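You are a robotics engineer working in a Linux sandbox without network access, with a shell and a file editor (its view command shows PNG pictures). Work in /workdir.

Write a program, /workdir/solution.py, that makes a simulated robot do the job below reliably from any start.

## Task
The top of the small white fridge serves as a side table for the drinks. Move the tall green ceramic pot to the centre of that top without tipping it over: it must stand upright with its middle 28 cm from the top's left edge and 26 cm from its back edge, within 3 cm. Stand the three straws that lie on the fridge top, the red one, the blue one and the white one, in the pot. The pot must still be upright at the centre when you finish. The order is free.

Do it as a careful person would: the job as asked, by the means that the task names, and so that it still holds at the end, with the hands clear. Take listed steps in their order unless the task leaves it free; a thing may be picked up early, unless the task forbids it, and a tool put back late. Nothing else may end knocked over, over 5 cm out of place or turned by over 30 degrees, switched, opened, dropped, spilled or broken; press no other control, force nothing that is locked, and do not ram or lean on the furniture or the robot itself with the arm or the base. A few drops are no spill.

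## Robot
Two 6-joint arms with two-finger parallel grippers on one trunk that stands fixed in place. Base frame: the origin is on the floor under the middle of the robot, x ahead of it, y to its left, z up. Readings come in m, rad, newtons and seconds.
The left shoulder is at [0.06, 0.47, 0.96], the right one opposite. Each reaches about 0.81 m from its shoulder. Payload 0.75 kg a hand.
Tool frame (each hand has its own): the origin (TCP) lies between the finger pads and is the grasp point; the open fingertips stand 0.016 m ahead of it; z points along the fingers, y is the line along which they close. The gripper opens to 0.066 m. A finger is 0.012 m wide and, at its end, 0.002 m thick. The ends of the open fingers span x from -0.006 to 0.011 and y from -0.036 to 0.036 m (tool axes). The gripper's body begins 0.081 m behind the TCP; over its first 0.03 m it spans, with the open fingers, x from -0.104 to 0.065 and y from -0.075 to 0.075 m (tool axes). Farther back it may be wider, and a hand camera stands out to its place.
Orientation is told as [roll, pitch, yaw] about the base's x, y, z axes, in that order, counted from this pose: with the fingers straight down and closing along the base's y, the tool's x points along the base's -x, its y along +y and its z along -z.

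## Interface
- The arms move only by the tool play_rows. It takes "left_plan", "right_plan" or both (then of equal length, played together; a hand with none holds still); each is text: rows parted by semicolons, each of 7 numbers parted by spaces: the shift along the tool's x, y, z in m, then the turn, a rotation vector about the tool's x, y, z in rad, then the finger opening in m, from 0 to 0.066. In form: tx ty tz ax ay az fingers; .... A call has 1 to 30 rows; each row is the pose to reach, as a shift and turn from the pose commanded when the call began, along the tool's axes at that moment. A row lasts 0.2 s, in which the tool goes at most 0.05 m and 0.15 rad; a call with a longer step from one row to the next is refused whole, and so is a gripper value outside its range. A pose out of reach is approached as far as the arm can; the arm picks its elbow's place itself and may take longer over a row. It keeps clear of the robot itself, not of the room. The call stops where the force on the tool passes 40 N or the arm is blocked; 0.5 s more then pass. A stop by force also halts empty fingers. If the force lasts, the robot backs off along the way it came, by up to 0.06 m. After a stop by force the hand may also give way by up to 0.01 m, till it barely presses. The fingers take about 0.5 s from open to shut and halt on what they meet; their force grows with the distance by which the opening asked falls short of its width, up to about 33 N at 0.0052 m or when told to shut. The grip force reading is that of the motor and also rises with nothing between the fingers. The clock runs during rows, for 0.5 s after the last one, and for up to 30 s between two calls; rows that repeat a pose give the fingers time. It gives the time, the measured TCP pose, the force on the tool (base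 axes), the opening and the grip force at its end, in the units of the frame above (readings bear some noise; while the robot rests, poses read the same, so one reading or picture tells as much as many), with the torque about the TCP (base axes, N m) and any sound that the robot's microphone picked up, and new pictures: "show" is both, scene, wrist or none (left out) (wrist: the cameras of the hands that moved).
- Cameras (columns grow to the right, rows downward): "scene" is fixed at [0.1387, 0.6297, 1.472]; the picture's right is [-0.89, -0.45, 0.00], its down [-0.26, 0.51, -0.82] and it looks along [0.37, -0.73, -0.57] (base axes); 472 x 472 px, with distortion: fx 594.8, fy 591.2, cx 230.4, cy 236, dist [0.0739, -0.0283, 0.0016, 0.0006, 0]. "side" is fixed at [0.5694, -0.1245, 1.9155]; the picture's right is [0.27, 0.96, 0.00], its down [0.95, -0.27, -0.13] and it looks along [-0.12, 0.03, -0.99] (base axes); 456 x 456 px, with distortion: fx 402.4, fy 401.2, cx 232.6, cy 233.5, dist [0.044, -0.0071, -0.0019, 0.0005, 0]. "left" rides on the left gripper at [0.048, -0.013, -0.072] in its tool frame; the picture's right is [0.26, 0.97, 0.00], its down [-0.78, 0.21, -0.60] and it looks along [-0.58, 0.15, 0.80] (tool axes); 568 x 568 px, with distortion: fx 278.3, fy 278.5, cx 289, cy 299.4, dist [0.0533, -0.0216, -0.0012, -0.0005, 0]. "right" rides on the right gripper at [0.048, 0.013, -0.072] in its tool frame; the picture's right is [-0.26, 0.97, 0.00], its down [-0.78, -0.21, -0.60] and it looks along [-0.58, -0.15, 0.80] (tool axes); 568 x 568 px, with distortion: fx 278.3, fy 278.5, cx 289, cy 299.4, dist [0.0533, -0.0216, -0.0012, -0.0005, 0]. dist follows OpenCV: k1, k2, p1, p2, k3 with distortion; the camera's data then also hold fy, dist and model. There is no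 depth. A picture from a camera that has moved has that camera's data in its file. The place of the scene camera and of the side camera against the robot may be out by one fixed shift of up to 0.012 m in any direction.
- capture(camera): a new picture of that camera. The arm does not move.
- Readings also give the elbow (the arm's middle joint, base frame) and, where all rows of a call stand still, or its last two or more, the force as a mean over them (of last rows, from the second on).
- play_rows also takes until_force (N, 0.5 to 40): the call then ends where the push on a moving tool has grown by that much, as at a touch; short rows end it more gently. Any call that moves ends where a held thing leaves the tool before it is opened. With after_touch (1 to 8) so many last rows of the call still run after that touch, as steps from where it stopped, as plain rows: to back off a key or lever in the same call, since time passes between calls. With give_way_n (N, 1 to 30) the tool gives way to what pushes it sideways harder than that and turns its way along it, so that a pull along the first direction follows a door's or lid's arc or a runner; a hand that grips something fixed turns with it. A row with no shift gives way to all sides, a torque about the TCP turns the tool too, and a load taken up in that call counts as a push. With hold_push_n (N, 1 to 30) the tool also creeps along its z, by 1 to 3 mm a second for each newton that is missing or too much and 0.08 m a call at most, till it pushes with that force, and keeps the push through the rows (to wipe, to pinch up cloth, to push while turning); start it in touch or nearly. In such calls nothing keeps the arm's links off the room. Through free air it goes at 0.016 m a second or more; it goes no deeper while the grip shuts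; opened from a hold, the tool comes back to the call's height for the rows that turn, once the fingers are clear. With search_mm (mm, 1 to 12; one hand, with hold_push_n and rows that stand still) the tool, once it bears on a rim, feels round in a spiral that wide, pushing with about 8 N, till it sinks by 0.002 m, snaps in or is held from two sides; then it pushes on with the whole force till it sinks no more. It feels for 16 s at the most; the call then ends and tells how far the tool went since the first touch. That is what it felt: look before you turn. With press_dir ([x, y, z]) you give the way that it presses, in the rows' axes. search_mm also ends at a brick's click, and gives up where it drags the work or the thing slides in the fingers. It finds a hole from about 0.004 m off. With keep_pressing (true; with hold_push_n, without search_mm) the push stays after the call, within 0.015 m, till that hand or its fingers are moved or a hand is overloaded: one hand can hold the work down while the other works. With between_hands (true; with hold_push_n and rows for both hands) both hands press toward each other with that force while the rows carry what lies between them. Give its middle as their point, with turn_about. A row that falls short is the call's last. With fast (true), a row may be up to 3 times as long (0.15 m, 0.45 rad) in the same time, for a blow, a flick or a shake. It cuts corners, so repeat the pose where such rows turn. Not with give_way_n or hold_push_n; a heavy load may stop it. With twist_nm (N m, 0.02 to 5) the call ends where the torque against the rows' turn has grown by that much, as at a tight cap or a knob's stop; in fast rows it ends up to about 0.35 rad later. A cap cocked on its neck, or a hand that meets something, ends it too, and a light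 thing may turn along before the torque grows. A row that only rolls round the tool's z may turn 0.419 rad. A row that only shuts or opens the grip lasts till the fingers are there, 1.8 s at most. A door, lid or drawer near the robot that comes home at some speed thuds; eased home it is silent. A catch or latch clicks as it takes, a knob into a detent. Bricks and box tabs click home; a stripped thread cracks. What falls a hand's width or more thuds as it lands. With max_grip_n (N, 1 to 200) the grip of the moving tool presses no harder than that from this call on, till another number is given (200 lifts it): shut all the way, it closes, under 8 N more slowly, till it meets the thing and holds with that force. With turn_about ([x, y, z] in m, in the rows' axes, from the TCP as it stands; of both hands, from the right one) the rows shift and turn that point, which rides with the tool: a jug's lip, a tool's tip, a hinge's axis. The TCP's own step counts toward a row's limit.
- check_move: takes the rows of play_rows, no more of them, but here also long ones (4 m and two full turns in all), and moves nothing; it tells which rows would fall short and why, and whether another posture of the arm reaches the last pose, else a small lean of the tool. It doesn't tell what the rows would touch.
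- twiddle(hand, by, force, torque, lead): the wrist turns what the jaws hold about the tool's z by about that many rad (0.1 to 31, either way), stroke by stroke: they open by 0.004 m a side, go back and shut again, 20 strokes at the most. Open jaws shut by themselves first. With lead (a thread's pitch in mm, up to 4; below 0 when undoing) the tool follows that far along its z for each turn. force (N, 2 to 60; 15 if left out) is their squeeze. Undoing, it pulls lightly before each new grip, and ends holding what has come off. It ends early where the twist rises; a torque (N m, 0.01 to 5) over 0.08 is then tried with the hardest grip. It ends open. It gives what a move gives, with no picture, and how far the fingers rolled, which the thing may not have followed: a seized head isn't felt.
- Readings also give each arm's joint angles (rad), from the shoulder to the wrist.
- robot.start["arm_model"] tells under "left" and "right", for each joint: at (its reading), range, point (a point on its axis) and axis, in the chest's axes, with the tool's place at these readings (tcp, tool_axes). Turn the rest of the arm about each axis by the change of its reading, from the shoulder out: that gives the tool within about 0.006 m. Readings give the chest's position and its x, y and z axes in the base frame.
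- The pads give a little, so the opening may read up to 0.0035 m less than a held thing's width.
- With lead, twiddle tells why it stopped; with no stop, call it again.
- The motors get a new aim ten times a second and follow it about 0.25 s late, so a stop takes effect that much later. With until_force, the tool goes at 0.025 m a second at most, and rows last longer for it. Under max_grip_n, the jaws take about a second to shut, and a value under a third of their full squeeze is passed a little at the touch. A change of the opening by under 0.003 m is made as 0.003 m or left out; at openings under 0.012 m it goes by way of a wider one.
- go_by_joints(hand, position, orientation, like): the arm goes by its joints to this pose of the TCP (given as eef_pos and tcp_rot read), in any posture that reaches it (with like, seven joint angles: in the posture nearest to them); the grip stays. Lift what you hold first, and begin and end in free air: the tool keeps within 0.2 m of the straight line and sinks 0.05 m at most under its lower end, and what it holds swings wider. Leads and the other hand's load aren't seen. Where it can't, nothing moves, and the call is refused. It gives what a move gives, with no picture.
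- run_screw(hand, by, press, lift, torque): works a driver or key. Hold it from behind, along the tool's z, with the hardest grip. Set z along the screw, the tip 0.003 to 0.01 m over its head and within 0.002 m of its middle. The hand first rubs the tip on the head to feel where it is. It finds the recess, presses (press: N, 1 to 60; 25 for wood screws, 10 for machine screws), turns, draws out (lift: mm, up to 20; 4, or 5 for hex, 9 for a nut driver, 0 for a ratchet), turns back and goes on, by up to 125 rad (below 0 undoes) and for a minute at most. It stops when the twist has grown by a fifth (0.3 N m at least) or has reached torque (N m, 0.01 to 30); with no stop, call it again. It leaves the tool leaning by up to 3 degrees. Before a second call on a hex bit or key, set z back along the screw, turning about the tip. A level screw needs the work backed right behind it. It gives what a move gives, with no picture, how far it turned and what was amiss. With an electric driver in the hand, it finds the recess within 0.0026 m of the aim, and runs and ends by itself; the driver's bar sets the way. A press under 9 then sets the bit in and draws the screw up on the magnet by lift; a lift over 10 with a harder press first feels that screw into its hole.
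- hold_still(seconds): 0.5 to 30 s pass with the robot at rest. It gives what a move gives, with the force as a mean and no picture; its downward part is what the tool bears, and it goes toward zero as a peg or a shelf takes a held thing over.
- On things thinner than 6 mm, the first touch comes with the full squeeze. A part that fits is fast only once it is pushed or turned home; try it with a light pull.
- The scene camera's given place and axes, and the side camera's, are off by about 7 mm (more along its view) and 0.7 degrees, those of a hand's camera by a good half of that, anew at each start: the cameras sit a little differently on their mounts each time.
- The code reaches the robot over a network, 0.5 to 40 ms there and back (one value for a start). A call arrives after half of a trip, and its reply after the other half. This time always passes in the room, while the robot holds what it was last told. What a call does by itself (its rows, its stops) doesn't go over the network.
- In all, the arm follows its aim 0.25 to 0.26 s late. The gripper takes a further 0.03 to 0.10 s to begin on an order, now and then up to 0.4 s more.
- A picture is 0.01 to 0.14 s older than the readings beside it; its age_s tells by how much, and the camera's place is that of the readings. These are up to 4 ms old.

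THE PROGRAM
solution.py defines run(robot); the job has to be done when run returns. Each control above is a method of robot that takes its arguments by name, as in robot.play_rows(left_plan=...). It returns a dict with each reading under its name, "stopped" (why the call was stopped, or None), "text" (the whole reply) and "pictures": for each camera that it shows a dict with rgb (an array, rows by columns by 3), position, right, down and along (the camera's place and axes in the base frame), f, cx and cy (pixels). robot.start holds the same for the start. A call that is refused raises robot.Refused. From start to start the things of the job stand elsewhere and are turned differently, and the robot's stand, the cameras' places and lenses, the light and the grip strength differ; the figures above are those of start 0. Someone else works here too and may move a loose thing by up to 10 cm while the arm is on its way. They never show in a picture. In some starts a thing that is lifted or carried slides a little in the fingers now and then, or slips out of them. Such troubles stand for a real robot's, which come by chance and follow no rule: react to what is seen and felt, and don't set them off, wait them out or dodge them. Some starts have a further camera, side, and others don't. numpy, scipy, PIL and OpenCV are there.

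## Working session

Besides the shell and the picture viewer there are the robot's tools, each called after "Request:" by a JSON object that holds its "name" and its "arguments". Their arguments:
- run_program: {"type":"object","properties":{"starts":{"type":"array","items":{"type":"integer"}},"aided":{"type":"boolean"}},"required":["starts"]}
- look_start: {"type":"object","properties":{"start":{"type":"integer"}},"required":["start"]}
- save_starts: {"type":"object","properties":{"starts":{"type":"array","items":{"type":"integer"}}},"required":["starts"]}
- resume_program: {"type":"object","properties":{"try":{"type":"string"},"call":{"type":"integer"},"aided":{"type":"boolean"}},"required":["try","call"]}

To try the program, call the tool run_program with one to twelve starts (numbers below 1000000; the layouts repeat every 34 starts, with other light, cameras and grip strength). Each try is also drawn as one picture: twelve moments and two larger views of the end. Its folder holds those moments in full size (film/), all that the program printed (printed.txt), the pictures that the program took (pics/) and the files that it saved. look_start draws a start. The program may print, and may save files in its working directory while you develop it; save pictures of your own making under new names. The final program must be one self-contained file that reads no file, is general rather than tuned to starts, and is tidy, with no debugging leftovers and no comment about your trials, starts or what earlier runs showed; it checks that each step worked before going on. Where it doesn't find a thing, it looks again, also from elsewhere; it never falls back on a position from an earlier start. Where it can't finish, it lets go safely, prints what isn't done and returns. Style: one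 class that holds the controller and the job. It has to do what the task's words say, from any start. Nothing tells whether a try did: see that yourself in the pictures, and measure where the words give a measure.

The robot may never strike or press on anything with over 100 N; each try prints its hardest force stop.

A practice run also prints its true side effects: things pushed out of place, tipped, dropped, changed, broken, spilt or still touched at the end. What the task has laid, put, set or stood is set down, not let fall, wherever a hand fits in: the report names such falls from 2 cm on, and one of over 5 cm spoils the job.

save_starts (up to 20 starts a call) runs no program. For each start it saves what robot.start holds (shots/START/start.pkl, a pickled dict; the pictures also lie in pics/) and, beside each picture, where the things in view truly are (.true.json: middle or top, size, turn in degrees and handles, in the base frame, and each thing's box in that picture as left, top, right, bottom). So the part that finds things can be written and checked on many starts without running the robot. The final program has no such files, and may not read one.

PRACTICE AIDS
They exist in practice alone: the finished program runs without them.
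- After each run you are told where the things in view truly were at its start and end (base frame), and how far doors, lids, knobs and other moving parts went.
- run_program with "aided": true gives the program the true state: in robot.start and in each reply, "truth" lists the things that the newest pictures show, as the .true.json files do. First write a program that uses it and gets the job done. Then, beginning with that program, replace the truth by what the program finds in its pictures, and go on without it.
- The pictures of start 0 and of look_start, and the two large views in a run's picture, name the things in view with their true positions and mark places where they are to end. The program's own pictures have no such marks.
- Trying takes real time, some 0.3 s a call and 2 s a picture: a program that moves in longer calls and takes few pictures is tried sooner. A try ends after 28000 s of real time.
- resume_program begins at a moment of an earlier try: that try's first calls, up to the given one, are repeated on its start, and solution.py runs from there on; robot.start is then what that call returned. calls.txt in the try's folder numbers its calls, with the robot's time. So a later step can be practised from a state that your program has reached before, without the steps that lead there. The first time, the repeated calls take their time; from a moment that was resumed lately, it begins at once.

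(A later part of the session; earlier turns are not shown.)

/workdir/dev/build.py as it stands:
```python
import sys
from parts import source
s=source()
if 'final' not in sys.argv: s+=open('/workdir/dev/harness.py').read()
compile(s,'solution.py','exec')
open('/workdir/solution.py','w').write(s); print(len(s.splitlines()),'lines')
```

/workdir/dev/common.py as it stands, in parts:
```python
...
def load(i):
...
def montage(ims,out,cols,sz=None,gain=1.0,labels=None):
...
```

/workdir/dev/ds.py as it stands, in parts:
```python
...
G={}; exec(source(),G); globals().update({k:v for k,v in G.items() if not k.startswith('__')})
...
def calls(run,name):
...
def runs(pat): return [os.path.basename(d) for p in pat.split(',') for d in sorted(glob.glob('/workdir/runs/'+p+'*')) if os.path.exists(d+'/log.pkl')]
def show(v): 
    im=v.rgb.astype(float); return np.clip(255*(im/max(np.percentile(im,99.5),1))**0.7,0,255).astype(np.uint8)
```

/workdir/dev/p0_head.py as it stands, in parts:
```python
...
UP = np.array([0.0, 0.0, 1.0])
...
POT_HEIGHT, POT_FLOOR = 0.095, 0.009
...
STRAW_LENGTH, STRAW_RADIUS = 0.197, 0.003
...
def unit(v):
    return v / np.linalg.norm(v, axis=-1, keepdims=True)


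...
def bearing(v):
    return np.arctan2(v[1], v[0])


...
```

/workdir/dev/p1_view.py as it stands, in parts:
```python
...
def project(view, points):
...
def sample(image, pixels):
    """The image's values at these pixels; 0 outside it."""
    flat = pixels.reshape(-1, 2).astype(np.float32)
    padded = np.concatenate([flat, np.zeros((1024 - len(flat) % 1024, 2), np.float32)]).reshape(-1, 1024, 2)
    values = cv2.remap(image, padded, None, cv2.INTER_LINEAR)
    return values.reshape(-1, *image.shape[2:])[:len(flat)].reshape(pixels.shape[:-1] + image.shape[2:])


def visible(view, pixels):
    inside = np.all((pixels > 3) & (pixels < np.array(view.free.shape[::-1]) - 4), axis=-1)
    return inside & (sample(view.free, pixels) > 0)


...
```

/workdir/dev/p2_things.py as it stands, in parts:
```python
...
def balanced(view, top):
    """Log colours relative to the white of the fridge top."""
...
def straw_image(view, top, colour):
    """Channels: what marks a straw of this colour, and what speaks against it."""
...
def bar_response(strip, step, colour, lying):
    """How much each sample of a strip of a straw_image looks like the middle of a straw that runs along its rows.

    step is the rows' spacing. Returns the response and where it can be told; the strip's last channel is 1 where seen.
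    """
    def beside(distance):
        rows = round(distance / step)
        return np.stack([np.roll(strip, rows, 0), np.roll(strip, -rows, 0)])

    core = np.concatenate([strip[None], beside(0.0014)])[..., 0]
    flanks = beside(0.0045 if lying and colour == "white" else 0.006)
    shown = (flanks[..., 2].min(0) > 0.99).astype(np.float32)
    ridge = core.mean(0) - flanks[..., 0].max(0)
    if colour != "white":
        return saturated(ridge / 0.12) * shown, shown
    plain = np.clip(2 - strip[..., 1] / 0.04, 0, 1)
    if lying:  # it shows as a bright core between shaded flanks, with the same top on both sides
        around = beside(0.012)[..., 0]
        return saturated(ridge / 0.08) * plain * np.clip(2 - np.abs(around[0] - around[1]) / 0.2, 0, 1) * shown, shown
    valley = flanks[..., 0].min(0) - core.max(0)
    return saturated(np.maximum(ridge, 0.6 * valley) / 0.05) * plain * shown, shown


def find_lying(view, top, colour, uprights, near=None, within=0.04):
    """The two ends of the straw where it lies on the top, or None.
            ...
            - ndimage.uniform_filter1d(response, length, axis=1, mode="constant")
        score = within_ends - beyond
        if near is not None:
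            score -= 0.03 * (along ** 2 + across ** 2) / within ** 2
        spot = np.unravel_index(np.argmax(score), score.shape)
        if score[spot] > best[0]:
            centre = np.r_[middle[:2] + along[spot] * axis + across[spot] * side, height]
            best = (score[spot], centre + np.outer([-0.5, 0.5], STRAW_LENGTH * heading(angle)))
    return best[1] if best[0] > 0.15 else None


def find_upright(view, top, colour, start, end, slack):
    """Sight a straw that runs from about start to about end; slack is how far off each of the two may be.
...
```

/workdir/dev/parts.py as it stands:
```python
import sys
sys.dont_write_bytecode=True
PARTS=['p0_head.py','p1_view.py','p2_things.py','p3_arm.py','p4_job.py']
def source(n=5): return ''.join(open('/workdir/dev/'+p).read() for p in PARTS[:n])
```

```bash
cd /workdir; for s in 6 7 10 12 15 17 21 22; do echo == $s; grep -E "find_lying \(white" runs/021_start$s/trace.txt | head -8 | cut -c1-150; done; cat dev/pics.py; cat dev/w4.py; cat dev/ds.py
```

```text
== 6
  #81 find_lying (white) -> [[0.4952,-0.2849,0.8553],[0.6922,-0.2849,0.8553]] (2.2s)
  #84 find_lying (white) -> [[0.5013,-0.2905,0.8553],[0.6983,-0.2871,0.8553]] (0.1s)
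  #86 find_lying (white) -> [[0.5018,-0.2908,0.8553],[0.6988,-0.2908,0.8553]] (0.1s)
  #88 find_lying (white) -> None (0.1s)
  #243 find_lying (white) -> [[0.4982,-0.2834,0.8553],[0.6952,-0.2834,0.8553]] (2.9s)
  #246 find_lying (white) -> [[0.5014,-0.2906,0.8553],[0.6983,-0.2872,0.8553]] (0.1s)
  #248 find_lying (white) -> [[0.5018,-0.2909,0.8553],[0.6988,-0.2909,0.8553]] (0.1s)
  #250 find_lying (white) -> None (0.0s)
== 7
  #80 find_lying (white) -> [[0.4998,-0.2832,0.8552],[0.6968,-0.2832,0.8552]] (2.1s)
  #83 find_lying (white) -> [[0.4981,-0.2832,0.8552],[0.6946,-0.2969,0.8552]] (0.1s)
  #85 find_lying (white) -> [[0.5015,-0.2838,0.8552],[0.6978,-0.3009,0.8552]] (0.1s)
  #87 find_lying (white) -> None (0.1s)
  #230 find_lying (white) -> [[0.4983,-0.2832,0.8552],[0.6953,-0.2832,0.8552]] (2.4s)
  #233 find_lying (white) -> [[0.4996,-0.2834,0.8552],[0.6961,-0.2971,0.8552]] (0.1s)
  #235 find_lying (white) -> None (0.1s)
  #242 find_lying (white) -> [[0.4998,-0.2832,0.8552],[0.6968,-0.2832,0.8552]] (2.4s)
== 10
  #29 find_lying (white) -> [[0.4972,-0.2877,0.856],[0.6942,-0.2877,0.856]] (2.3s)
  #32 find_lying (white) -> [[0.4942,-0.2874,0.856],[0.6911,-0.284,0.856]] (0.1s)
  #34 find_lying (white) -> None (0.1s)
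  #178 find_lying (white) -> [[0.4972,-0.2877,0.856],[0.6942,-0.2877,0.856]] (2.2s)
  #181 find_lying (white) -> [[0.4942,-0.2872,0.856],[0.6912,-0.2872,0.856]] (0.1s)
  #183 find_lying (white) -> [[0.4977,-0.2908,0.856],[0.6947,-0.2874,0.856]] (0.1s)
  #185 find_lying (white) -> None (0.1s)
  #193 find_lying (white) -> [[0.4972,-0.2877,0.856],[0.6942,-0.2877,0.856]] (2.5s)
== 12
  #38 find_lying (white) -> [[0.4977,-0.3894,0.854],[0.6947,-0.3894,0.854]] (2.0s)
  #41 find_lying (white) -> [[0.4917,-0.3915,0.854],[0.6886,-0.395,0.854]] (0.1s)
  #43 find_lying (white) -> [[0.4892,-0.3875,0.854],[0.6862,-0.3909,0.854]] (0.1s)
  #45 find_lying (white) -> None (0.1s)
  #194 find_lying (white) -> [[0.4977,-0.3894,0.854],[0.6947,-0.3894,0.854]] (2.3s)
  #197 find_lying (white) -> [[0.4917,-0.3915,0.854],[0.6886,-0.395,0.854]] (0.1s)
  #199 find_lying (white) -> [[0.4892,-0.3875,0.854],[0.6862,-0.3909,0.854]] (0.1s)
  #201 find_lying (white) -> None (0.1s)
== 15
  #67 find_lying (white) -> [[0.4968,-0.23,0.8531],[0.6938,-0.23,0.8531]] (2.3s)
  #70 find_lying (white) -> [[0.5044,-0.2371,0.8531],[0.7014,-0.2337,0.8531]] (0.1s)
  #72 find_lying (white) -> [[0.505,-0.2376,0.8531],[0.7019,-0.2342,0.8531]] (0.1s)
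  #74 find_lying (white) -> None (0.1s)
  #225 find_lying (white) -> [[0.4968,-0.2315,0.8531],[0.6938,-0.2315,0.8531]] (2.3s)
  #228 find_lying (white) -> [[0.5043,-0.237,0.8531],[0.7013,-0.237,0.8531]] (0.1s)
  #231 find_lying (white) -> [[0.5048,-0.2378,0.8531],[0.7018,-0.2343,0.8531]] (0.1s)
  #233 find_lying (white) -> None (0.1s)
== 17
  #42 find_lying (white) -> [[0.4983,-0.3418,0.8527],[0.6953,-0.3418,0.8527]] (1.9s)
  #45 find_lying (white) -> [[0.4914,-0.3306,0.8527],[0.6876,-0.3477,0.8527]] (0.1s)
  #49 find_lying (white) -> [[0.4931,-0.3342,0.8527],[0.6893,-0.3514,0.8527]] (0.1s)
  #51 find_lying (white) -> None (0.1s)
  #191 find_lying (white) -> [[0.4983,-0.3418,0.8527],[0.6953,-0.3418,0.8527]] (2.5s)
  #194 find_lying (white) -> [[0.4913,-0.3321,0.8527],[0.6875,-0.3492,0.8527]] (0.1s)
  #196 find_lying (white) -> [[0.4931,-0.334,0.8527],[0.689,-0.3546,0.8527]] (0.1s)
  #198 find_lying (white) -> None (0.1s)
== 21
  #30 find_lying (white) -> [[0.494,-0.287,0.8546],[0.691,-0.287,0.8546]] (2.0s)
  #33 find_lying (white) -> [[0.4985,-0.2898,0.8546],[0.6954,-0.2829,0.8546]] (0.1s)
  #35 find_lying (white) -> [[0.4959,-0.2856,0.8546],[0.6929,-0.2822,0.8546]] (0.1s)
  #38 find_lying (white) -> None (0.0s)
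  #201 find_lying (white) -> [[0.4985,-0.287,0.8546],[0.6955,-0.287,0.8546]] (2.2s)
  #204 find_lying (white) -> [[0.4985,-0.2884,0.8546],[0.6953,-0.2816,0.8546]] (0.1s)
  #206 find_lying (white) -> [[0.4959,-0.2858,0.8546],[0.6929,-0.2823,0.8546]] (0.1s)
  #208 find_lying (white) -> None (0.1s)
== 22
  #58 find_lying (white) -> [[0.4958,-0.2782,0.8524],[0.6928,-0.2782,0.8524]] (2.6s)
  #61 find_lying (white) -> [[0.5003,-0.2867,0.8524],[0.6973,-0.2867,0.8524]] (0.1s)
  #63 find_lying (white) -> [[0.4993,-0.2872,0.8524],[0.6963,-0.2872,0.8524]] (0.1s)
  #65 find_lying (white) -> None (0.1s)
  #235 find_lying (white) -> [[0.4973,-0.2782,0.8524],[0.6943,-0.2782,0.8524]] (2.4s)
  #238 find_lying (white) -> [[0.5001,-0.2866,0.8524],[0.6971,-0.29,0.8524]] (0.1s)
  #240 find_lying (white) -> [[0.4991,-0.2873,0.8524],[0.6961,-0.2873,0.8524]] (0.1s)
  #243 find_lying (white) -> None (0.1s)
import sys,pickle
from common import *
run=sys.argv[1]; ns=[int(a) for a in sys.argv[2].split(',')]
D=pickle.load(open(f'/workdir/runs/{run}/log.pkl','rb'))
ims=[];lab=[]
for e in D['log']:
    if e[0]=='call' and e[1] in ns:
        for c,p in e[4].get('pictures',{}).items():
            im=p['rgb'].astype(float); im=255*(im/max(np.percentile(im,99.5),1))**0.7
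            ims.append(np.clip(im,0,255).astype(np.uint8)); lab.append(f'{e[1]} {c}')
cols=int(sys.argv[3]) if len(sys.argv)>3 else 3
montage(ims,'o.png',min(cols,len(ims)),int(sys.argv[4]) if len(sys.argv)>4 else 480,labels=lab)
from ds import *
for r in runs(sys.argv[1]):
    s=r[9:]+':'
    for n,v,a,kw,out in calls(r,'find_lying'):
        if a[1] not in sys.argv[2]: continue
        top=a[0]; rel={'white':(-.002,-.23),'blue':(-.022,-.16),'red':(-.022,-.09)}[a[1]]; c=np.array([.6+rel[0],round((top[1]+.06)/.05)*.05-.06+rel[1],.853])
        near=c+np.outer([-.5,.5],[STRAW_LENGTH,0,0])
        if len(a)>3 and abs(a[3][0][1]-c[1])>.02 or len(a)>3 and abs(a[3][0][0]-near[0][0])>.03: continue
        o=find_lying(v,*a,**kw)
        f=lambda o:'None' if o is None else '%.0f,%.0f,%.0f'%((o[:,0].min()-near[0][0])*1e3,(o[np.argmin(o[:,0]),1]-c[1])*1e3,(np.degrees(bearing(o[1]-o[0]))+90)%180-90)
        s+=' %s%s'%('\n  O ' if len(a)<=3 else '',f(o))+('' if f(o)==f(out) else '<%s>'%f(out))
    print(s)
import pickle,glob,sys,numpy as np,cv2,os
from parts import source
G={}; exec(source(),G); globals().update({k:v for k,v in G.items() if not k.startswith('__')})
from common import montage
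def calls(run,name):
    D=pickle.load(open(f'/workdir/runs/{run}/log.pkl','rb')); reading=D['start']; pic=None
    for e in D['log']:
        if e[0]=='call':
            if e[2]=='capture': cam=e[3]['camera']; pic=e[4]['pictures'][cam]
            elif 't' in e[4]: reading=e[4]
        elif e[0]=='fn' and e[2]==name and pic is not None:
            v=make_view(pic,(*read_pose(reading,cam),reading[cam+'_grip_width']) if cam in('left','right') else None)
            v.position,v.axes=e[3][:2]; v.rgb=pic['rgb']; v.cam=cam; v.tcp=read_pose(reading,cam) if v.on_hand else None
            yield e[1],v,e[3][2],e[3][3],e[4]
def runs(pat): return [os.path.basename(d) for p in pat.split(',') for d in sorted(glob.glob('/workdir/runs/'+p+'*')) if os.path.exists(d+'/log.pkl')]
def show(v): 
    im=v.rgb.astype(float); return np.clip(255*(im/max(np.percentile(im,99.5),1))**0.7,0,255).astype(np.uint8)
```

```bash
cd /workdir/dev; cat > v5.py <<'E'
from ds import *
ims=[];lab=[]
for r,ns in (('021_start6',(84,86,88)),('021_start7',(83,85,87)),('021_start10',(32,34,185)),('021_start17',(45,49,51))):
    for n,v,a,kw,out in calls(r,'find_lying'):
        if n in ns:
            im=show(v).copy()
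            cs,_=cv2.findContours(v.free,cv2.RETR_LIST,cv2.CHAIN_APPROX_NONE); cv2.drawContours(im,cs,-1,(255,255,0),1)
            for e,c in((a[3],(255,0,0)),(out,(0,255,0))):
                if e is not None:
                    for p in project(v,np.linspace(*e,12)): cv2.circle(im,tuple(int(x) for x in p),2,c,-1)
            ims.append(im);lab.append(f'{r} {n}')
montage(ims,'o.png',3,450,labels=lab)
E
python3 -B v5.py
```

```text
(no output)
```

View /workdir/dev/o.png

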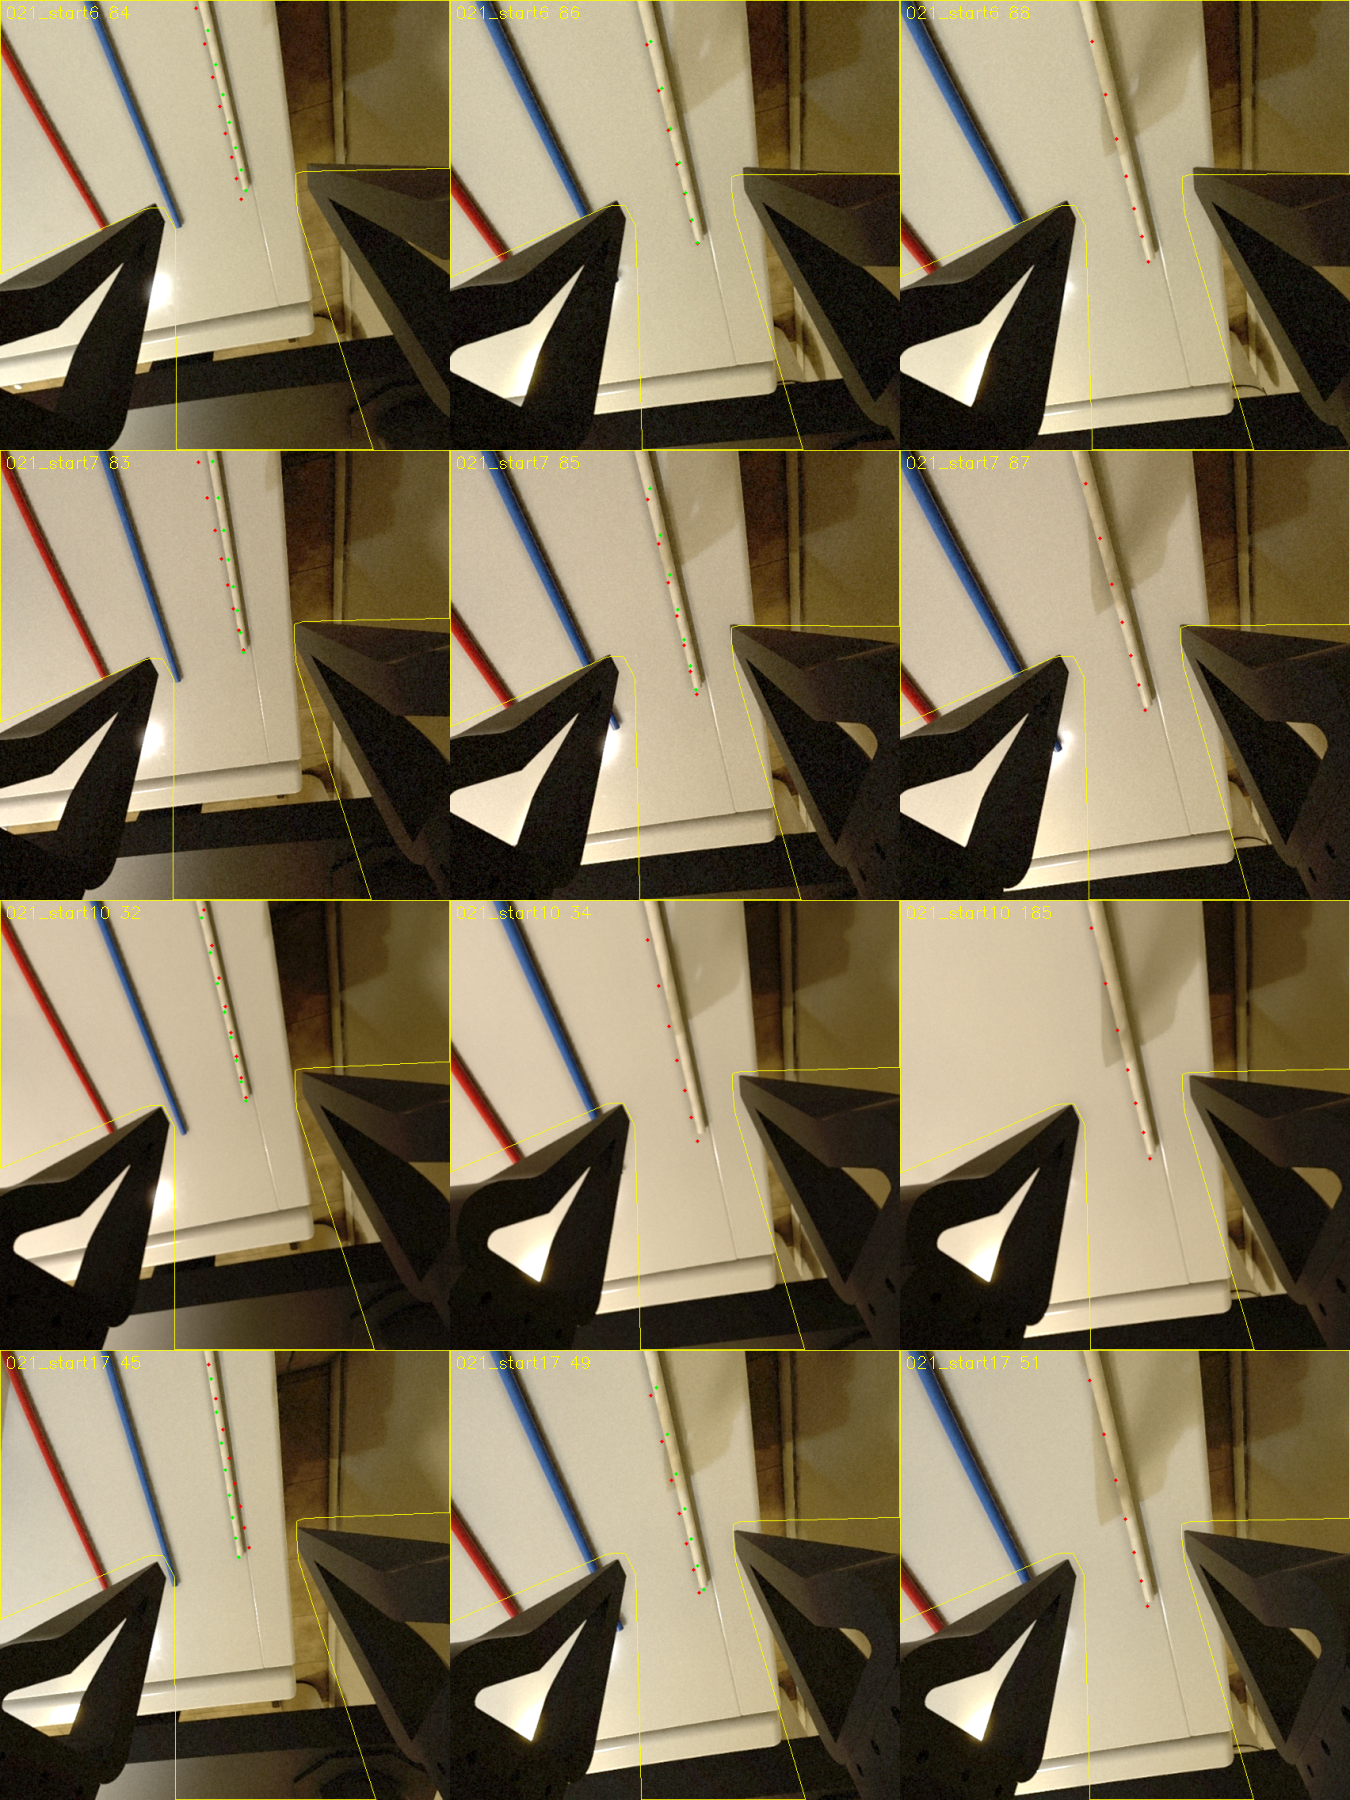

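```bash
cd /workdir/dev; cat > v6.py <<'E'
from ds import *
ims=[];lab=[]
for r in runs('021'):
    k=0
    for n,v,a,kw,out in calls(r,'find_lying'):
        if a[1]!='white' or len(a)<4: continue
        k+=1
        if k>3: break
        e=out if out is not None else a[3]
        ax=unit(e[1]-e[0]); sd=np.cross(UP,ax)
        s,t=np.meshgrid(np.arange(-.02,.2,.0005),np.arange(-.02,.02,.0005))
        px=project(v,e[0]+s[...,None]*ax+t[...,None]*sd)
        c=sample(balanced(v,a[0]).astype(np.float32),px)*visible(v,px)[...,None]-3*(~visible(v,px))[...,None]
        im=np.clip(np.exp(c)*170,0,255).astype(np.uint8)
        col=np.clip((c[...,0]-c[...,2])*600+100,0,255).astype(np.uint8)
        im=np.ascontiguousarray(im); cv2.putText(im,f'{r[9:]} {n} {out is not None}',(2,12),0,.4,(255,0,0))
        ims.append(im)
while len(ims)%3: ims.append(ims[0]*0)
cv2.imwrite('o.png',np.vstack([np.hstack(ims[i:i+3]) for i in range(0,len(ims),3)])[...,::-1])
E
python3 -B v6.py
```

```text
(no output)
```

View /workdir/dev/o.png

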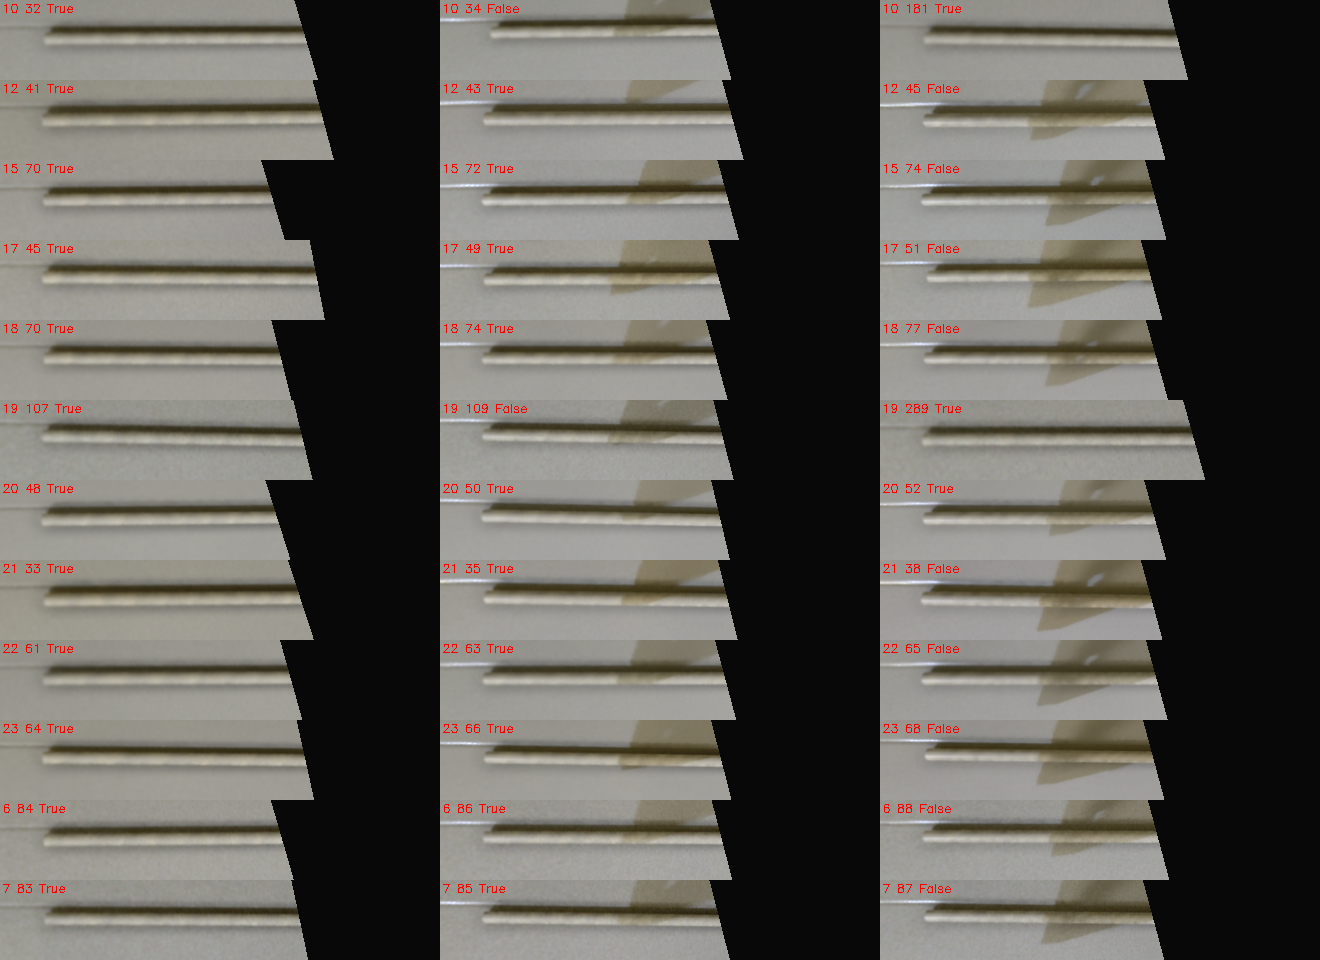

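```bash
cd /workdir/dev; cat > v7.py <<'E'
from ds import *
def parts(v,top,e):
    step=.0015
    ax=unit(e[1]-e[0]); sd=np.cross(UP,ax)
    s,t=np.meshgrid(np.arange(0,.197,step),np.arange(-14,15)*step)
    px=project(v,e[0]+s[...,None]*ax+t[...,None]*sd)
    strip=cv2.blur(np.dstack([sample(straw_image(v,top,'white'),px),visible(v,px).astype(np.float32)]),(3,1))
    def beside(d):
        r=round(d/step); return np.stack([np.roll(strip,r,0),np.roll(strip,-r,0)])
    resp,shown=bar_response(strip,step,'white',True)
    row=10+np.argmax(resp[10:19].sum(1)); m=shown[row]>0
    core=np.concatenate([strip[None],beside(.0014)])[...,0]
    fl=beside(.0045)[...,0]
    ridge=(core.mean(0)-fl.max(0))[row,m]; ridge2=(core.mean(0)-fl.mean(0))[row,m]
    plain=np.clip(2-strip[...,1]/.04,0,1)[row,m]; ar=beside(.012)[...,0]; sym=np.clip(2-np.abs(ar[0]-ar[1])/.2,0,1)[row,m]
    return 'row%+d shown %.2f resp %.2f ridge %.3f/%.3f plain %.2f sym %.2f'%(row-14,m.mean(),resp[row,m].mean(),np.median(ridge),np.median(ridge2),plain.mean(),sym.mean())
for r in runs('021'):
    k=0
    for n,v,a,kw,out in calls(r,'find_lying'):
        if a[1]!='white' or len(a)<4: continue
        k+=1
        if k>3: break
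        e=out if out is not None else a[3]
        print(r[9:],n,out is not None,parts(v,a[0],e))
E
python3 -B v7.py
```

```text
10 32 True row+0 shown 0.66 resp 0.88 ridge 0.155/0.594 plain 1.00 sym 1.00
10 34 False row-3 shown 0.59 resp 0.55 ridge 0.113/0.615 plain 1.00 sym 0.80
10 181 True row+0 shown 0.64 resp 0.88 ridge 0.175/0.686 plain 1.00 sym 0.99
12 41 True row+0 shown 0.70 resp 0.89 ridge 0.176/0.568 plain 1.00 sym 0.99
12 43 True row+0 shown 0.63 resp 0.85 ridge 0.155/0.489 plain 1.00 sym 0.96
12 45 False row+1 shown 0.58 resp 0.53 ridge 0.092/0.369 plain 1.00 sym 0.63
15 70 True row+0 shown 0.58 resp 0.88 ridge 0.196/0.712 plain 1.00 sym 0.99
15 72 True row+0 shown 0.61 resp 0.69 ridge 0.149/0.689 plain 1.00 sym 0.88
15 74 False row+0 shown 0.58 resp 0.56 ridge 0.099/0.550 plain 1.00 sym 0.74
17 45 True row+0 shown 0.69 resp 0.90 ridge 0.160/0.550 plain 1.00 sym 1.00
17 49 True row+0 shown 0.59 resp 0.71 ridge 0.171/0.656 plain 1.00 sym 0.88
17 51 False row-1 shown 0.57 resp 0.51 ridge 0.119/0.535 plain 1.00 sym 0.75
18 70 True row+0 shown 0.60 resp 0.89 ridge 0.170/0.669 plain 1.00 sym 1.00
18 74 True row+0 shown 0.58 resp 0.66 ridge 0.134/0.645 plain 1.00 sym 0.88
18 77 False row+0 shown 0.59 resp 0.54 ridge 0.091/0.565 plain 1.00 sym 0.74
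19 107 True row+0 shown 0.65 resp 0.89 ridge 0.166/0.576 plain 1.00 sym 1.00
19 109 False row-1 shown 0.61 resp 0.56 ridge 0.119/0.612 plain 1.00 sym 0.79
19 289 True row+0 shown 0.68 resp 0.90 ridge 0.186/0.700 plain 1.00 sym 0.99
20 48 True row+0 shown 0.59 resp 0.90 ridge 0.193/0.645 plain 1.00 sym 0.99
20 50 True row+0 shown 0.60 resp 0.85 ridge 0.137/0.541 plain 1.00 sym 0.95
20 52 True row+0 shown 0.58 resp 0.66 ridge 0.120/0.548 plain 1.00 sym 0.86
21 33 True row+0 shown 0.64 resp 0.90 ridge 0.191/0.649 plain 1.00 sym 1.00
21 35 True row+0 shown 0.61 resp 0.65 ridge 0.137/0.545 plain 1.00 sym 0.84
21 38 False row+1 shown 0.58 resp 0.55 ridge 0.094/0.376 plain 1.00 sym 0.69
22 61 True row+0 shown 0.62 resp 0.89 ridge 0.172/0.569 plain 1.00 sym 1.00
22 63 True row+0 shown 0.61 resp 0.64 ridge 0.153/0.627 plain 1.00 sym 0.84
22 65 False row+0 shown 0.58 resp 0.54 ridge 0.106/0.549 plain 1.00 sym 0.70
23 64 True row+0 shown 0.66 resp 0.91 ridge 0.218/0.710 plain 1.00 sym 1.00
23 66 True row+0 shown 0.60 resp 0.61 ridge 0.163/0.603 plain 1.00 sym 0.82
23 68 False row-1 shown 0.58 resp 0.56 ridge 0.134/0.580 plain 1.00 sym 0.70
6 84 True row+0 shown 0.60 resp 0.90 ridge 0.193/0.677 plain 1.00 sym 1.00
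6 86 True row+0 shown 0.60 resp 0.71 ridge 0.139/0.502 plain 1.00 sym 0.88
6 88 False row-1 shown 0.59 resp 0.60 ridge 0.090/0.541 plain 1.00 sym 0.79
7 83 True row+0 shown 0.64 resp 0.90 ridge 0.199/0.728 plain 1.00 sym 1.00
7 85 True row+0 shown 0.60 resp 0.63 ridge 0.147/0.648 plain 1.00 sym 0.82
7 87 False row+0 shown 0.58 resp 0.53 ridge 0.076/0.400 plain 1.00 sym 0.71
```

```bash
cd /workdir/dev; python3 - <<'E'
s=open('p2_things.py').read()
s=s.replace("np.clip(2 - np.abs(around[0] - around[1]) / 0.2, 0, 1)","np.clip(2 - np.abs(around[0] - around[1]) / 0.4, 0, 1)")
s=s.replace("    return best[1] if best[0] > 0.15 else None\n\n\ndef find_upright","    G_=globals(); G_['LAST']=best[0]\n    return best[1] if best[0] > (0.15 if near is None else 0.08) else None\n\n\ndef find_upright")
open('p2_things.py','w').write(s)
E
cat > w5.py <<'E'
from ds import *
import multiprocessing as mp
def one(r):
    s=r+':'; neg=' NEG'
    D=pickle.load(open(f'/workdir/runs/{r}/log.pkl','rb'))
    gone=[e[1] for e in D['log'] if e[0]=='job' and 'white' in e[3]['standing']]
    for n,v,a,kw,out in calls(r,'find_lying'):
        top=a[0]; rel=(-.002,-.23); c=np.array([.6+rel[0],round((top[1]+.06)/.05)*.05-.06+rel[1],.853])
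        near=c+np.outer([-.5,.5],[STRAW_LENGTH,0,0])
        up=a[2] if isinstance(a[2],list) else [np.array([a[2]-POT_HEIGHT*UP,a[2]])]
        f=lambda o:'None' if o is None else '%.0f,%.0f,%.0f'%((o[:,0].min()-near[0][0])*1e3,(o[np.argmin(o[:,0]),1]-c[1])*1e3,(np.degrees(bearing(o[1]-o[0]))+90)%180-90)
        if a[1]=='white':
            if len(a)>3 and (abs(a[3][0][1]-c[1])>.02 or abs(a[3][0][0]-near[0][0])>.03): continue
            if len(a)<=3 and s.count('O')>=1: continue
            o=find_lying(v,top,'white',up,*a[3:],**kw)
            s+=' %s%s(%.2f)'%('O ' if len(a)<=3 else '',f(o),G['LAST'])
        elif gone and n>gone[0] and v.on_hand:
            o=find_lying(v,top,'white',up,*([near,.04] if len(a)>3 else []))
            neg+=' %s%.2f'%('O' if len(a)<=3 else '',G['LAST'])
    return s[:260]+neg
with mp.Pool(4) as p:
    for s in p.imap(one,runs(sys.argv[1])): print(s)
E
nproc; time python3 -B w5.py 019,020,021
```

```text
2
019_start0: O 3,1,0(0.52) -0,-8,1(0.33) 0,-3,1(0.29) None(0.02) NEG O0.00 0.00 0.00 0.00 O0.00 0.00 0.00 0.00 O0.00 0.00 0.00 0.00
019_start12: O -3,1,0(0.53) -8,-2,-1(0.37) -8,0,-2(0.33) -8,-2,-1(0.31) -8,-2,-1(0.32) NEG
019_start3: O -2,10,0(0.53) -2,0,-3(0.36) -3,0,-2(0.30) None(0.00) None(0.00) None(0.00) NEG O0.00 0.00 0.00 0.00 O0.00 0.00 0.00 0.00
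019_start5: O -1,1,0(0.52) 1,5,0(0.38) -2,5,0(0.21) None(0.06) NEG O0.00 0.00 0.00 0.00 O0.00 0.00 0.00 0.00
020_start10: O -2,2,0(0.53) -4,3,1(0.33) -2,-0,0(0.17) None(0.06) None(0.00) NEG
020_start11: O 0,1,0(0.51) 7,-9,3(0.18) 1,-3,3(0.32) None(0.00) NEG O0.00 0.00 0.00 0.00 O0.00 0.00 0.00 0.00
020_start13: O 1,9,0(0.54) -8,8,1(0.39) -8,5,0(0.18) None(0.01) None(0.07) NEG O0.00 0.00 0.00 0.00 O0.00 0.00 0.00 0.00
020_start14: O 2,6,0(0.52) -1,7,-1(0.37) -1,7,-1(0.18) None(0.06) NEG O0.00 0.00 0.00 0.00 O0.00 0.00 0.00 0.00 O0.00 0.00 0.00 0.00
020_start15: O -4,8,0(0.52) 5,3,1(0.29) 5,3,0(0.33) 5,3,1(0.30) 5,3,1(0.29) NEG
020_start6: O -1,7,0(0.50) 2,1,0(0.33) 2,-1,1(0.34) 2,1,0(0.31) 3,-1,1(0.32) NEG
020_start7: O 0,7,0(0.53) -1,9,-5(0.33) 0,7,-4(0.30) 0,7,-4(0.31) -1,7,-4(0.29) NEG
020_start8: O -7,12,0(0.52) 6,-7,2(0.31) 2,-6,3(0.31) None(0.00) NEG O0.01 0.00 0.00 0.00 O0.01 0.00 0.00 0.00
021_start10: O -2,2,0(0.54) -5,3,1(0.35) -2,1,-1(0.18) -5,3,0(0.34) -2,-1,1(0.22) -1,-2,0(0.17) -4,3,0(0.34) -2,-1,1(0.22) -1,-2,0(0.17) -5,3,0(0.35) -2,-1,0(0.18) NEG
021_start12: O -2,1,0(0.53) -8,-2,-1(0.38) -10,2,-1(0.33) -11,4,-1(0.17) -8,-2,-1(0.35) -10,2,-1(0.33) -11,4,-1(0.11) -8,-2,-1(0.33) -10,3,-1(0.33) -11,4,-1(0.09) -8,-2,-1(0.36) -10,3,-1(0.32) -11,4,-1(0.17) NEG
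021_start15: O -3,10,0(0.51) 5,3,1(0.31) 5,2,1(0.24) 5,4,0(0.15) 5,3,0(0.32) 5,2,1(0.25) 5,4,-1(0.13) 5,3,1(0.30) 4,2,1(0.21) 3,3,0(0.16) 5,3,1(0.30) 5,2,1(0.23) 5,4,-1(0.16) NEG
021_start17: O -1,-2,0(0.52) -8,9,-5(0.37) -6,6,-5(0.20) -4,6,-7(0.17) -8,8,-5(0.36) -6,6,-6(0.21) -4,6,-7(0.16) -8,8,-5(0.36) -5,4,-5(0.18) -8,8,-5(0.35) -5,4,-5(0.20) -4,6,-7(0.17) NEG
021_start18: O 1,7,0(0.53) 1,4,-1(0.32) 5,3,-1(0.21) 6,3,-1(0.15) 1,4,-1(0.33) 5,3,-1(0.22) 4,3,-1(0.18) 3,4,-1(0.34) 3,3,-1(0.26) 4,3,-1(0.17) 3,4,-1(0.33) 5,3,-1(0.22) 6,3,-1(0.17) NEG
021_start19: O 3,7,0(0.52) -5,3,-1(0.35) -5,5,-2(0.19) -5,3,-1(0.37) -6,3,-1(0.25) -5,3,-1(0.12) -5,3,-1(0.36) -4,4,-2(0.20) -5,3,-1(0.13) -5,3,-1(0.36) -6,3,-1(0.19) NEG
021_start20: O -4,10,0(0.54) -1,-2,2(0.32) -0,-1,0(0.31) -1,-3,1(0.18) NEG O0.00 0.00 0.00 0.00 O0.00 0.00 0.00 0.00
021_start21: O -6,3,0(0.52) -1,0,2(0.35) -4,4,2(0.24) -4,6,1(0.14) -1,2,2(0.28) -4,4,1(0.26) -4,6,0(0.19) -1,2,2(0.31) -4,4,1(0.24) -4,6,0(0.19) -1,2,2(0.28) -4,4,1(0.24) -4,6,0(0.22) NEG
021_start22: O -4,12,0(0.51) 1,3,0(0.33) -0,3,0(0.23) -1,3,0(0.16) 1,3,-1(0.32) -0,3,0(0.22) -1,3,0(0.15) 1,3,0(0.31) -0,3,0(0.21) -1,3,0(0.17) 1,3,-1(0.33) -2,3,0(0.24) -1,3,0(0.14) NEG
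021_start23: O -0,15,0(0.53) -4,8,-3(0.36) -4,5,-4(0.16) -3,3,-4(0.20) -4,8,-3(0.33) -4,5,-4(0.19) -3,3,-4(0.20) -4,8,-3(0.32) -4,5,-4(0.18) -3,5,-5(0.19) -4,8,-3(0.34) -4,3,-3(0.19) -3,3,-4(0.21) NEG
021_start6: O -4,5,0(0.50) 2,-1,1(0.32) 2,-1,0(0.24) 2,-2,0(0.17) 2,-1,1(0.32) 2,-1,0(0.23) 2,-2,0(0.17) 3,-1,1(0.32) 1,-3,1(0.25) 2,-2,0(0.16) 2,-1,1(0.33) 2,-1,0(0.28) 2,-2,0(0.18) NEG
021_start7: O 0,7,0(0.51) -1,7,-4(0.32) 2,6,-5(0.20) 3,4,-4(0.18) 0,7,-4(0.28) 2,6,-5(0.17) -1,7,-4(0.28) 2,6,-5(0.18) 3,5,-5(0.19) 0,7,-4(0.29) 2,6,-5(0.19) 3,6,-6(0.18) NEG
real	0m59.262s
user	1m40.252s
sys	0m15.868s
```

```bash
cd /workdir/dev; sed -i 's/saturated(ridge \/ 0.08) \* plain/saturated(ridge \/ 0.06) * plain/; s/(0.15 if near is None else 0.08)/(0.15 if near is None else 0.06)/' p2_things.py; python3 -B w5.py 020_start1,021 | cut -c1-200; sed -i "/G_=globals/d" p2_things.py; python3 -B build.py; cd ..; python3 -B dev/pn.py 021 2>&1 | cut -c1-200
```

```text
020_start10: O -2,2,0(0.55) -4,3,1(0.34) -2,-0,0(0.18) 1,-3,0(0.08) None(0.02) NEG
020_start11: O -3,1,0(0.52) 7,-9,3(0.21) 1,-3,3(0.33) None(0.00) NEG O0.00 0.00 0.00 0.00 O0.00 0.00 0.00 0.00
020_start13: O 1,9,0(0.55) -8,8,1(0.40) -8,5,0(0.20) None(0.02) -6,6,-2(0.11) NEG O0.00 0.00 0.00 0.00 O0.00 0.00 0.00 0.00
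020_start14: O 2,6,0(0.54) -1,7,-1(0.38) -1,7,-1(0.20) 0,7,-1(0.08) NEG O0.00 0.00 0.00 0.00 O0.00 0.00 0.01 0.00 O0.00 0.00 0.01 0.00
020_start15: O -4,8,0(0.53) 5,3,1(0.30) 5,3,0(0.34) 5,3,1(0.31) 5,3,1(0.30) NEG
021_start10: O -2,2,0(0.55) -5,3,1(0.36) -2,1,-1(0.20) -5,3,0(0.35) -2,-1,1(0.23) -1,-2,0(0.18) -4,3,0(0.35) -2,-1,1(0.24) -1,-2,0(0.17) -5,3,0(0.36) -2,1,-1(0.19) NEG
021_start12: O -2,1,0(0.55) -8,-2,-1(0.39) -10,2,-1(0.34) -11,4,-1(0.19) -8,-2,-1(0.36) -10,2,-1(0.34) -11,4,-1(0.13) -8,-2,-1(0.34) -10,3,-1(0.34) -11,4,-1(0.11) -8,-2,-1(0.37) -10,3,-1(0.34) -11,4,-
021_start15: O -3,10,0(0.53) 5,3,1(0.32) 4,2,1(0.25) 5,4,-1(0.16) 5,3,0(0.33) 5,2,1(0.26) 5,4,-1(0.14) 5,3,1(0.31) 4,2,1(0.22) 3,3,0(0.17) 5,3,1(0.31) 4,2,1(0.24) 5,4,-1(0.18) NEG
021_start17: O -1,-2,0(0.54) -8,9,-5(0.38) -6,6,-5(0.22) -4,6,-7(0.19) -8,8,-5(0.37) -6,6,-6(0.23) -4,6,-7(0.18) -8,8,-5(0.37) -5,4,-5(0.20) -8,8,-5(0.36) -5,4,-5(0.22) -4,6,-7(0.18) NEG
021_start18: O 1,7,0(0.55) 1,4,-1(0.33) 5,3,-1(0.22) 6,5,-3(0.17) 1,4,-1(0.34) 5,3,-1(0.23) 4,3,-1(0.19) 3,4,-1(0.35) 3,3,-1(0.27) 4,3,-1(0.19) 3,4,-1(0.33) 5,3,-1(0.24) 6,3,-1(0.19) NEG
021_start19: O 3,7,0(0.53) -5,5,-2(0.36) -5,5,-2(0.20) -5,3,-1(0.38) -6,3,-1(0.26) -5,3,-1(0.14) -5,3,-1(0.37) -4,4,-2(0.21) -5,3,-1(0.14) -5,3,-1(0.37) -6,3,-1(0.20) NEG
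021_start20: O -4,10,0(0.55) -2,-2,2(0.32) -0,-1,0(0.32) -1,-3,1(0.20) NEG O0.00 0.00 0.00 0.00 O0.00 0.00 0.00 0.00
021_start21: O -6,3,0(0.54) -1,0,2(0.35) -4,4,2(0.25) -4,6,1(0.15) -1,2,2(0.31) -4,4,1(0.27) -4,6,0(0.20) -1,2,2(0.32) -4,4,2(0.25) -4,6,0(0.20) -1,2,2(0.29) -4,4,1(0.25) -4,6,0(0.23) NEG
021_start22: O -4,12,0(0.53) 1,3,0(0.34) -0,3,0(0.24) -1,3,0(0.18) 1,3,-1(0.33) -0,3,0(0.23) -1,5,-2(0.16) 1,3,0(0.32) -0,3,0(0.22) -1,3,0(0.19) 1,3,-1(0.34) -2,3,0(0.25) -2,3,0(0.16) NEG
021_start23: O -0,15,0(0.54) -4,8,-3(0.37) -4,3,-3(0.17) -3,3,-4(0.21) -4,8,-3(0.34) -4,5,-4(0.20) -3,3,-4(0.22) -5,8,-2(0.33) -4,3,-3(0.19) -3,5,-5(0.20) -4,8,-3(0.35) -4,3,-3(0.20) -3,3,-4(0.23) NEG
021_start6: O -4,5,0(0.53) 2,-1,1(0.33) 2,-1,0(0.25) 2,-2,0(0.19) 2,-1,1(0.32) 2,-1,0(0.25) 2,-2,0(0.18) 2,-1,1(0.33) 1,-3,1(0.26) 2,-2,0(0.18) 2,-1,1(0.34) 2,-1,0(0.30) 2,-2,0(0.19) NEG
021_start7: O 0,7,0(0.52) -1,7,-3(0.33) 2,6,-5(0.21) 3,4,-4(0.20) 0,7,-4(0.29) 2,6,-5(0.17) -1,7,-4(0.29) 2,6,-5(0.18) 3,5,-5(0.20) 0,6,-3(0.30) 2,6,-5(0.19) 3,6,-6(0.19) NEG
1116 lines
10 r n=6 z6.5  5.4:1x1.1(1.1) 5.7:1x0.6(0.6) | long  | after 5.4/0.9
10 b n=7 z6.3  5.4:1x1.2(1.2) 5.7:2x1.1(1.1) | long  | after 5.4/1.0
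12 r n=9 z6.2  5.4:1x0.8(0.8) 6.1:1x0.0(0.0) | long  | after 5.4/0.7
12 b n=10 z6.1  5.4:1x0.9(0.9) 6.1:3x0.1(0.2) | long  | after 5.4/0.1
15 r n=6 z7.3  5.6:1x1.0(1.0) 5.9:1x0.8(0.8) | long  | after 5.6/0.0
15 b n=13 z7.1  5.3:1x1.4(1.4) 5.6:2x0.5(0.5) 5.9:4x0.3(0.8) | long  | after 5.3/1.0
17 r n=7 z6.3  5.6:1x0.9(0.9) 6.2:1x0.0(0.0) | long  | after 5.6/0.5
17 b n=11 z6.0  5.5:1x0.7(0.7) 5.7:1x0.6(0.6) 6.0:1x0.0(0.0) | long  | after 5.5/0.9
18 r n=1 z5.3  | long  | after 11.3/2.1
18 r n=18 z5.7  5.4:1x0.8(0.8) 5.5:1x0.6(0.6) 5.9:1x0.6(0.6) 6.0:8x0.1(0.4) 6.1:1x0.1(0.1) 6.2:2x0.1(0.1) | long  | after 5.4/0.5
18 b n=2 z5.4  | long  | after 9.2/1.5
18 b n=2 z5.6  | long  | after 7.3/0.1
18 b n=62 z5.8  5.5:1x1.4(1.4) 5.6:1x0.2(0.2) 5.8:1x1.1(1.1) 5.9:3x0.7(0.9) 6.0:51x0.1(0.7) 6.1:1x0.1(0.1) 6.2:2x0.1(0.1) | long  | after 5.5/0.6
19 r n=19 z6.0  5.6:1x0.8(0.8) 5.9:11x0.4(0.6) | long  | after 5.6/1.0
19 b n=1 z6.2  | long  | after 11.1/0.3
19 b n=18 z6.4  5.6:1x1.0(1.0) 5.9:11x0.2(0.7) | long  | after 5.6/0.2
20 w n=2 z5.4  | long  | after 9.1/0.5
20 w n=9 z5.5  5.5:2x0.9(1.2) 6.2:1x0.0(0.0) | long  | after 5.5/1.0
20 r n=3 z5.1  | long  | after 9.1/0.3
20 r n=5 z5.6  5.5:1x1.0(1.0) 5.8:1x0.4(0.4) | long  | after 5.5/0.8
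20 b n=26 z6.6  5.5:1x0.5(0.5) 6.0:19x0.0(1.0) 6.2:1x0.0(0.0) | long  | after 6.0/0.5
20 b n=62 z5.8  5.5:1x1.0(1.0) 6.0:50x0.1(0.7) 6.2:4x0.1(0.1) | long  | after 5.5/1.0
21 r n=17 z6.4  5.6:1x0.7(0.7) 5.9:7x0.3(0.8) 6.2:2x0.1(0.1) | long  | after 5.6/0.6
21 b n=10 z6.3  5.6:2x0.8(1.4) 5.9:5x0.1(0.2) | long  | after 5.6/1.0
21 w n=28 z6.0  5.6:2x0.6(0.7) 5.9:22x0.2(1.0) | long  | after 5.6/0.4
22 r n=6 z6.4  5.6:1x0.8(0.8) | long  | after 5.6/0.5
22 b n=22 z6.3  5.6:1x0.9(0.9) 5.9:15x0.1(0.5) 6.2:2x0.1(0.1) | long  | after 5.6/0.9
23 r n=8 z6.2  5.3:1x1.3(1.3) 5.9:2x0.5(0.8) | long  | after 5.3/0.8
23 b n=6 z6.7  5.6:1x1.1(1.1) 5.9:1x0.1(0.1) | long  | after 5.6/0.9
6 r n=6 z5.5  5.5:1x0.7(0.7) 5.7:1x0.0(0.0) | long  | after 5.6/0.5
6 b n=15 z5.7  5.5:1x1.1(1.1) 5.7:3x0.7(0.8) 5.9:3x0.4(0.7) 6.0:1x0.2(0.2) | long  | after 5.5/0.7
7 r n=6 z5.5  5.5:1x1.0(1.0) 6.0:1x0.4(0.4) 6.2:1x0.0(0.0) | long  | after 5.5/0.7
7 b n=1 z5.8  | long  | after 11.0/0.2
7 b n=11 z5.8  5.5:2x0.7(1.1) 5.8:1x0.8(0.8) 6.0:3x0.0(0.3) 6.2:1x0.0(0.0) | long  | after 5.5/1.1
```

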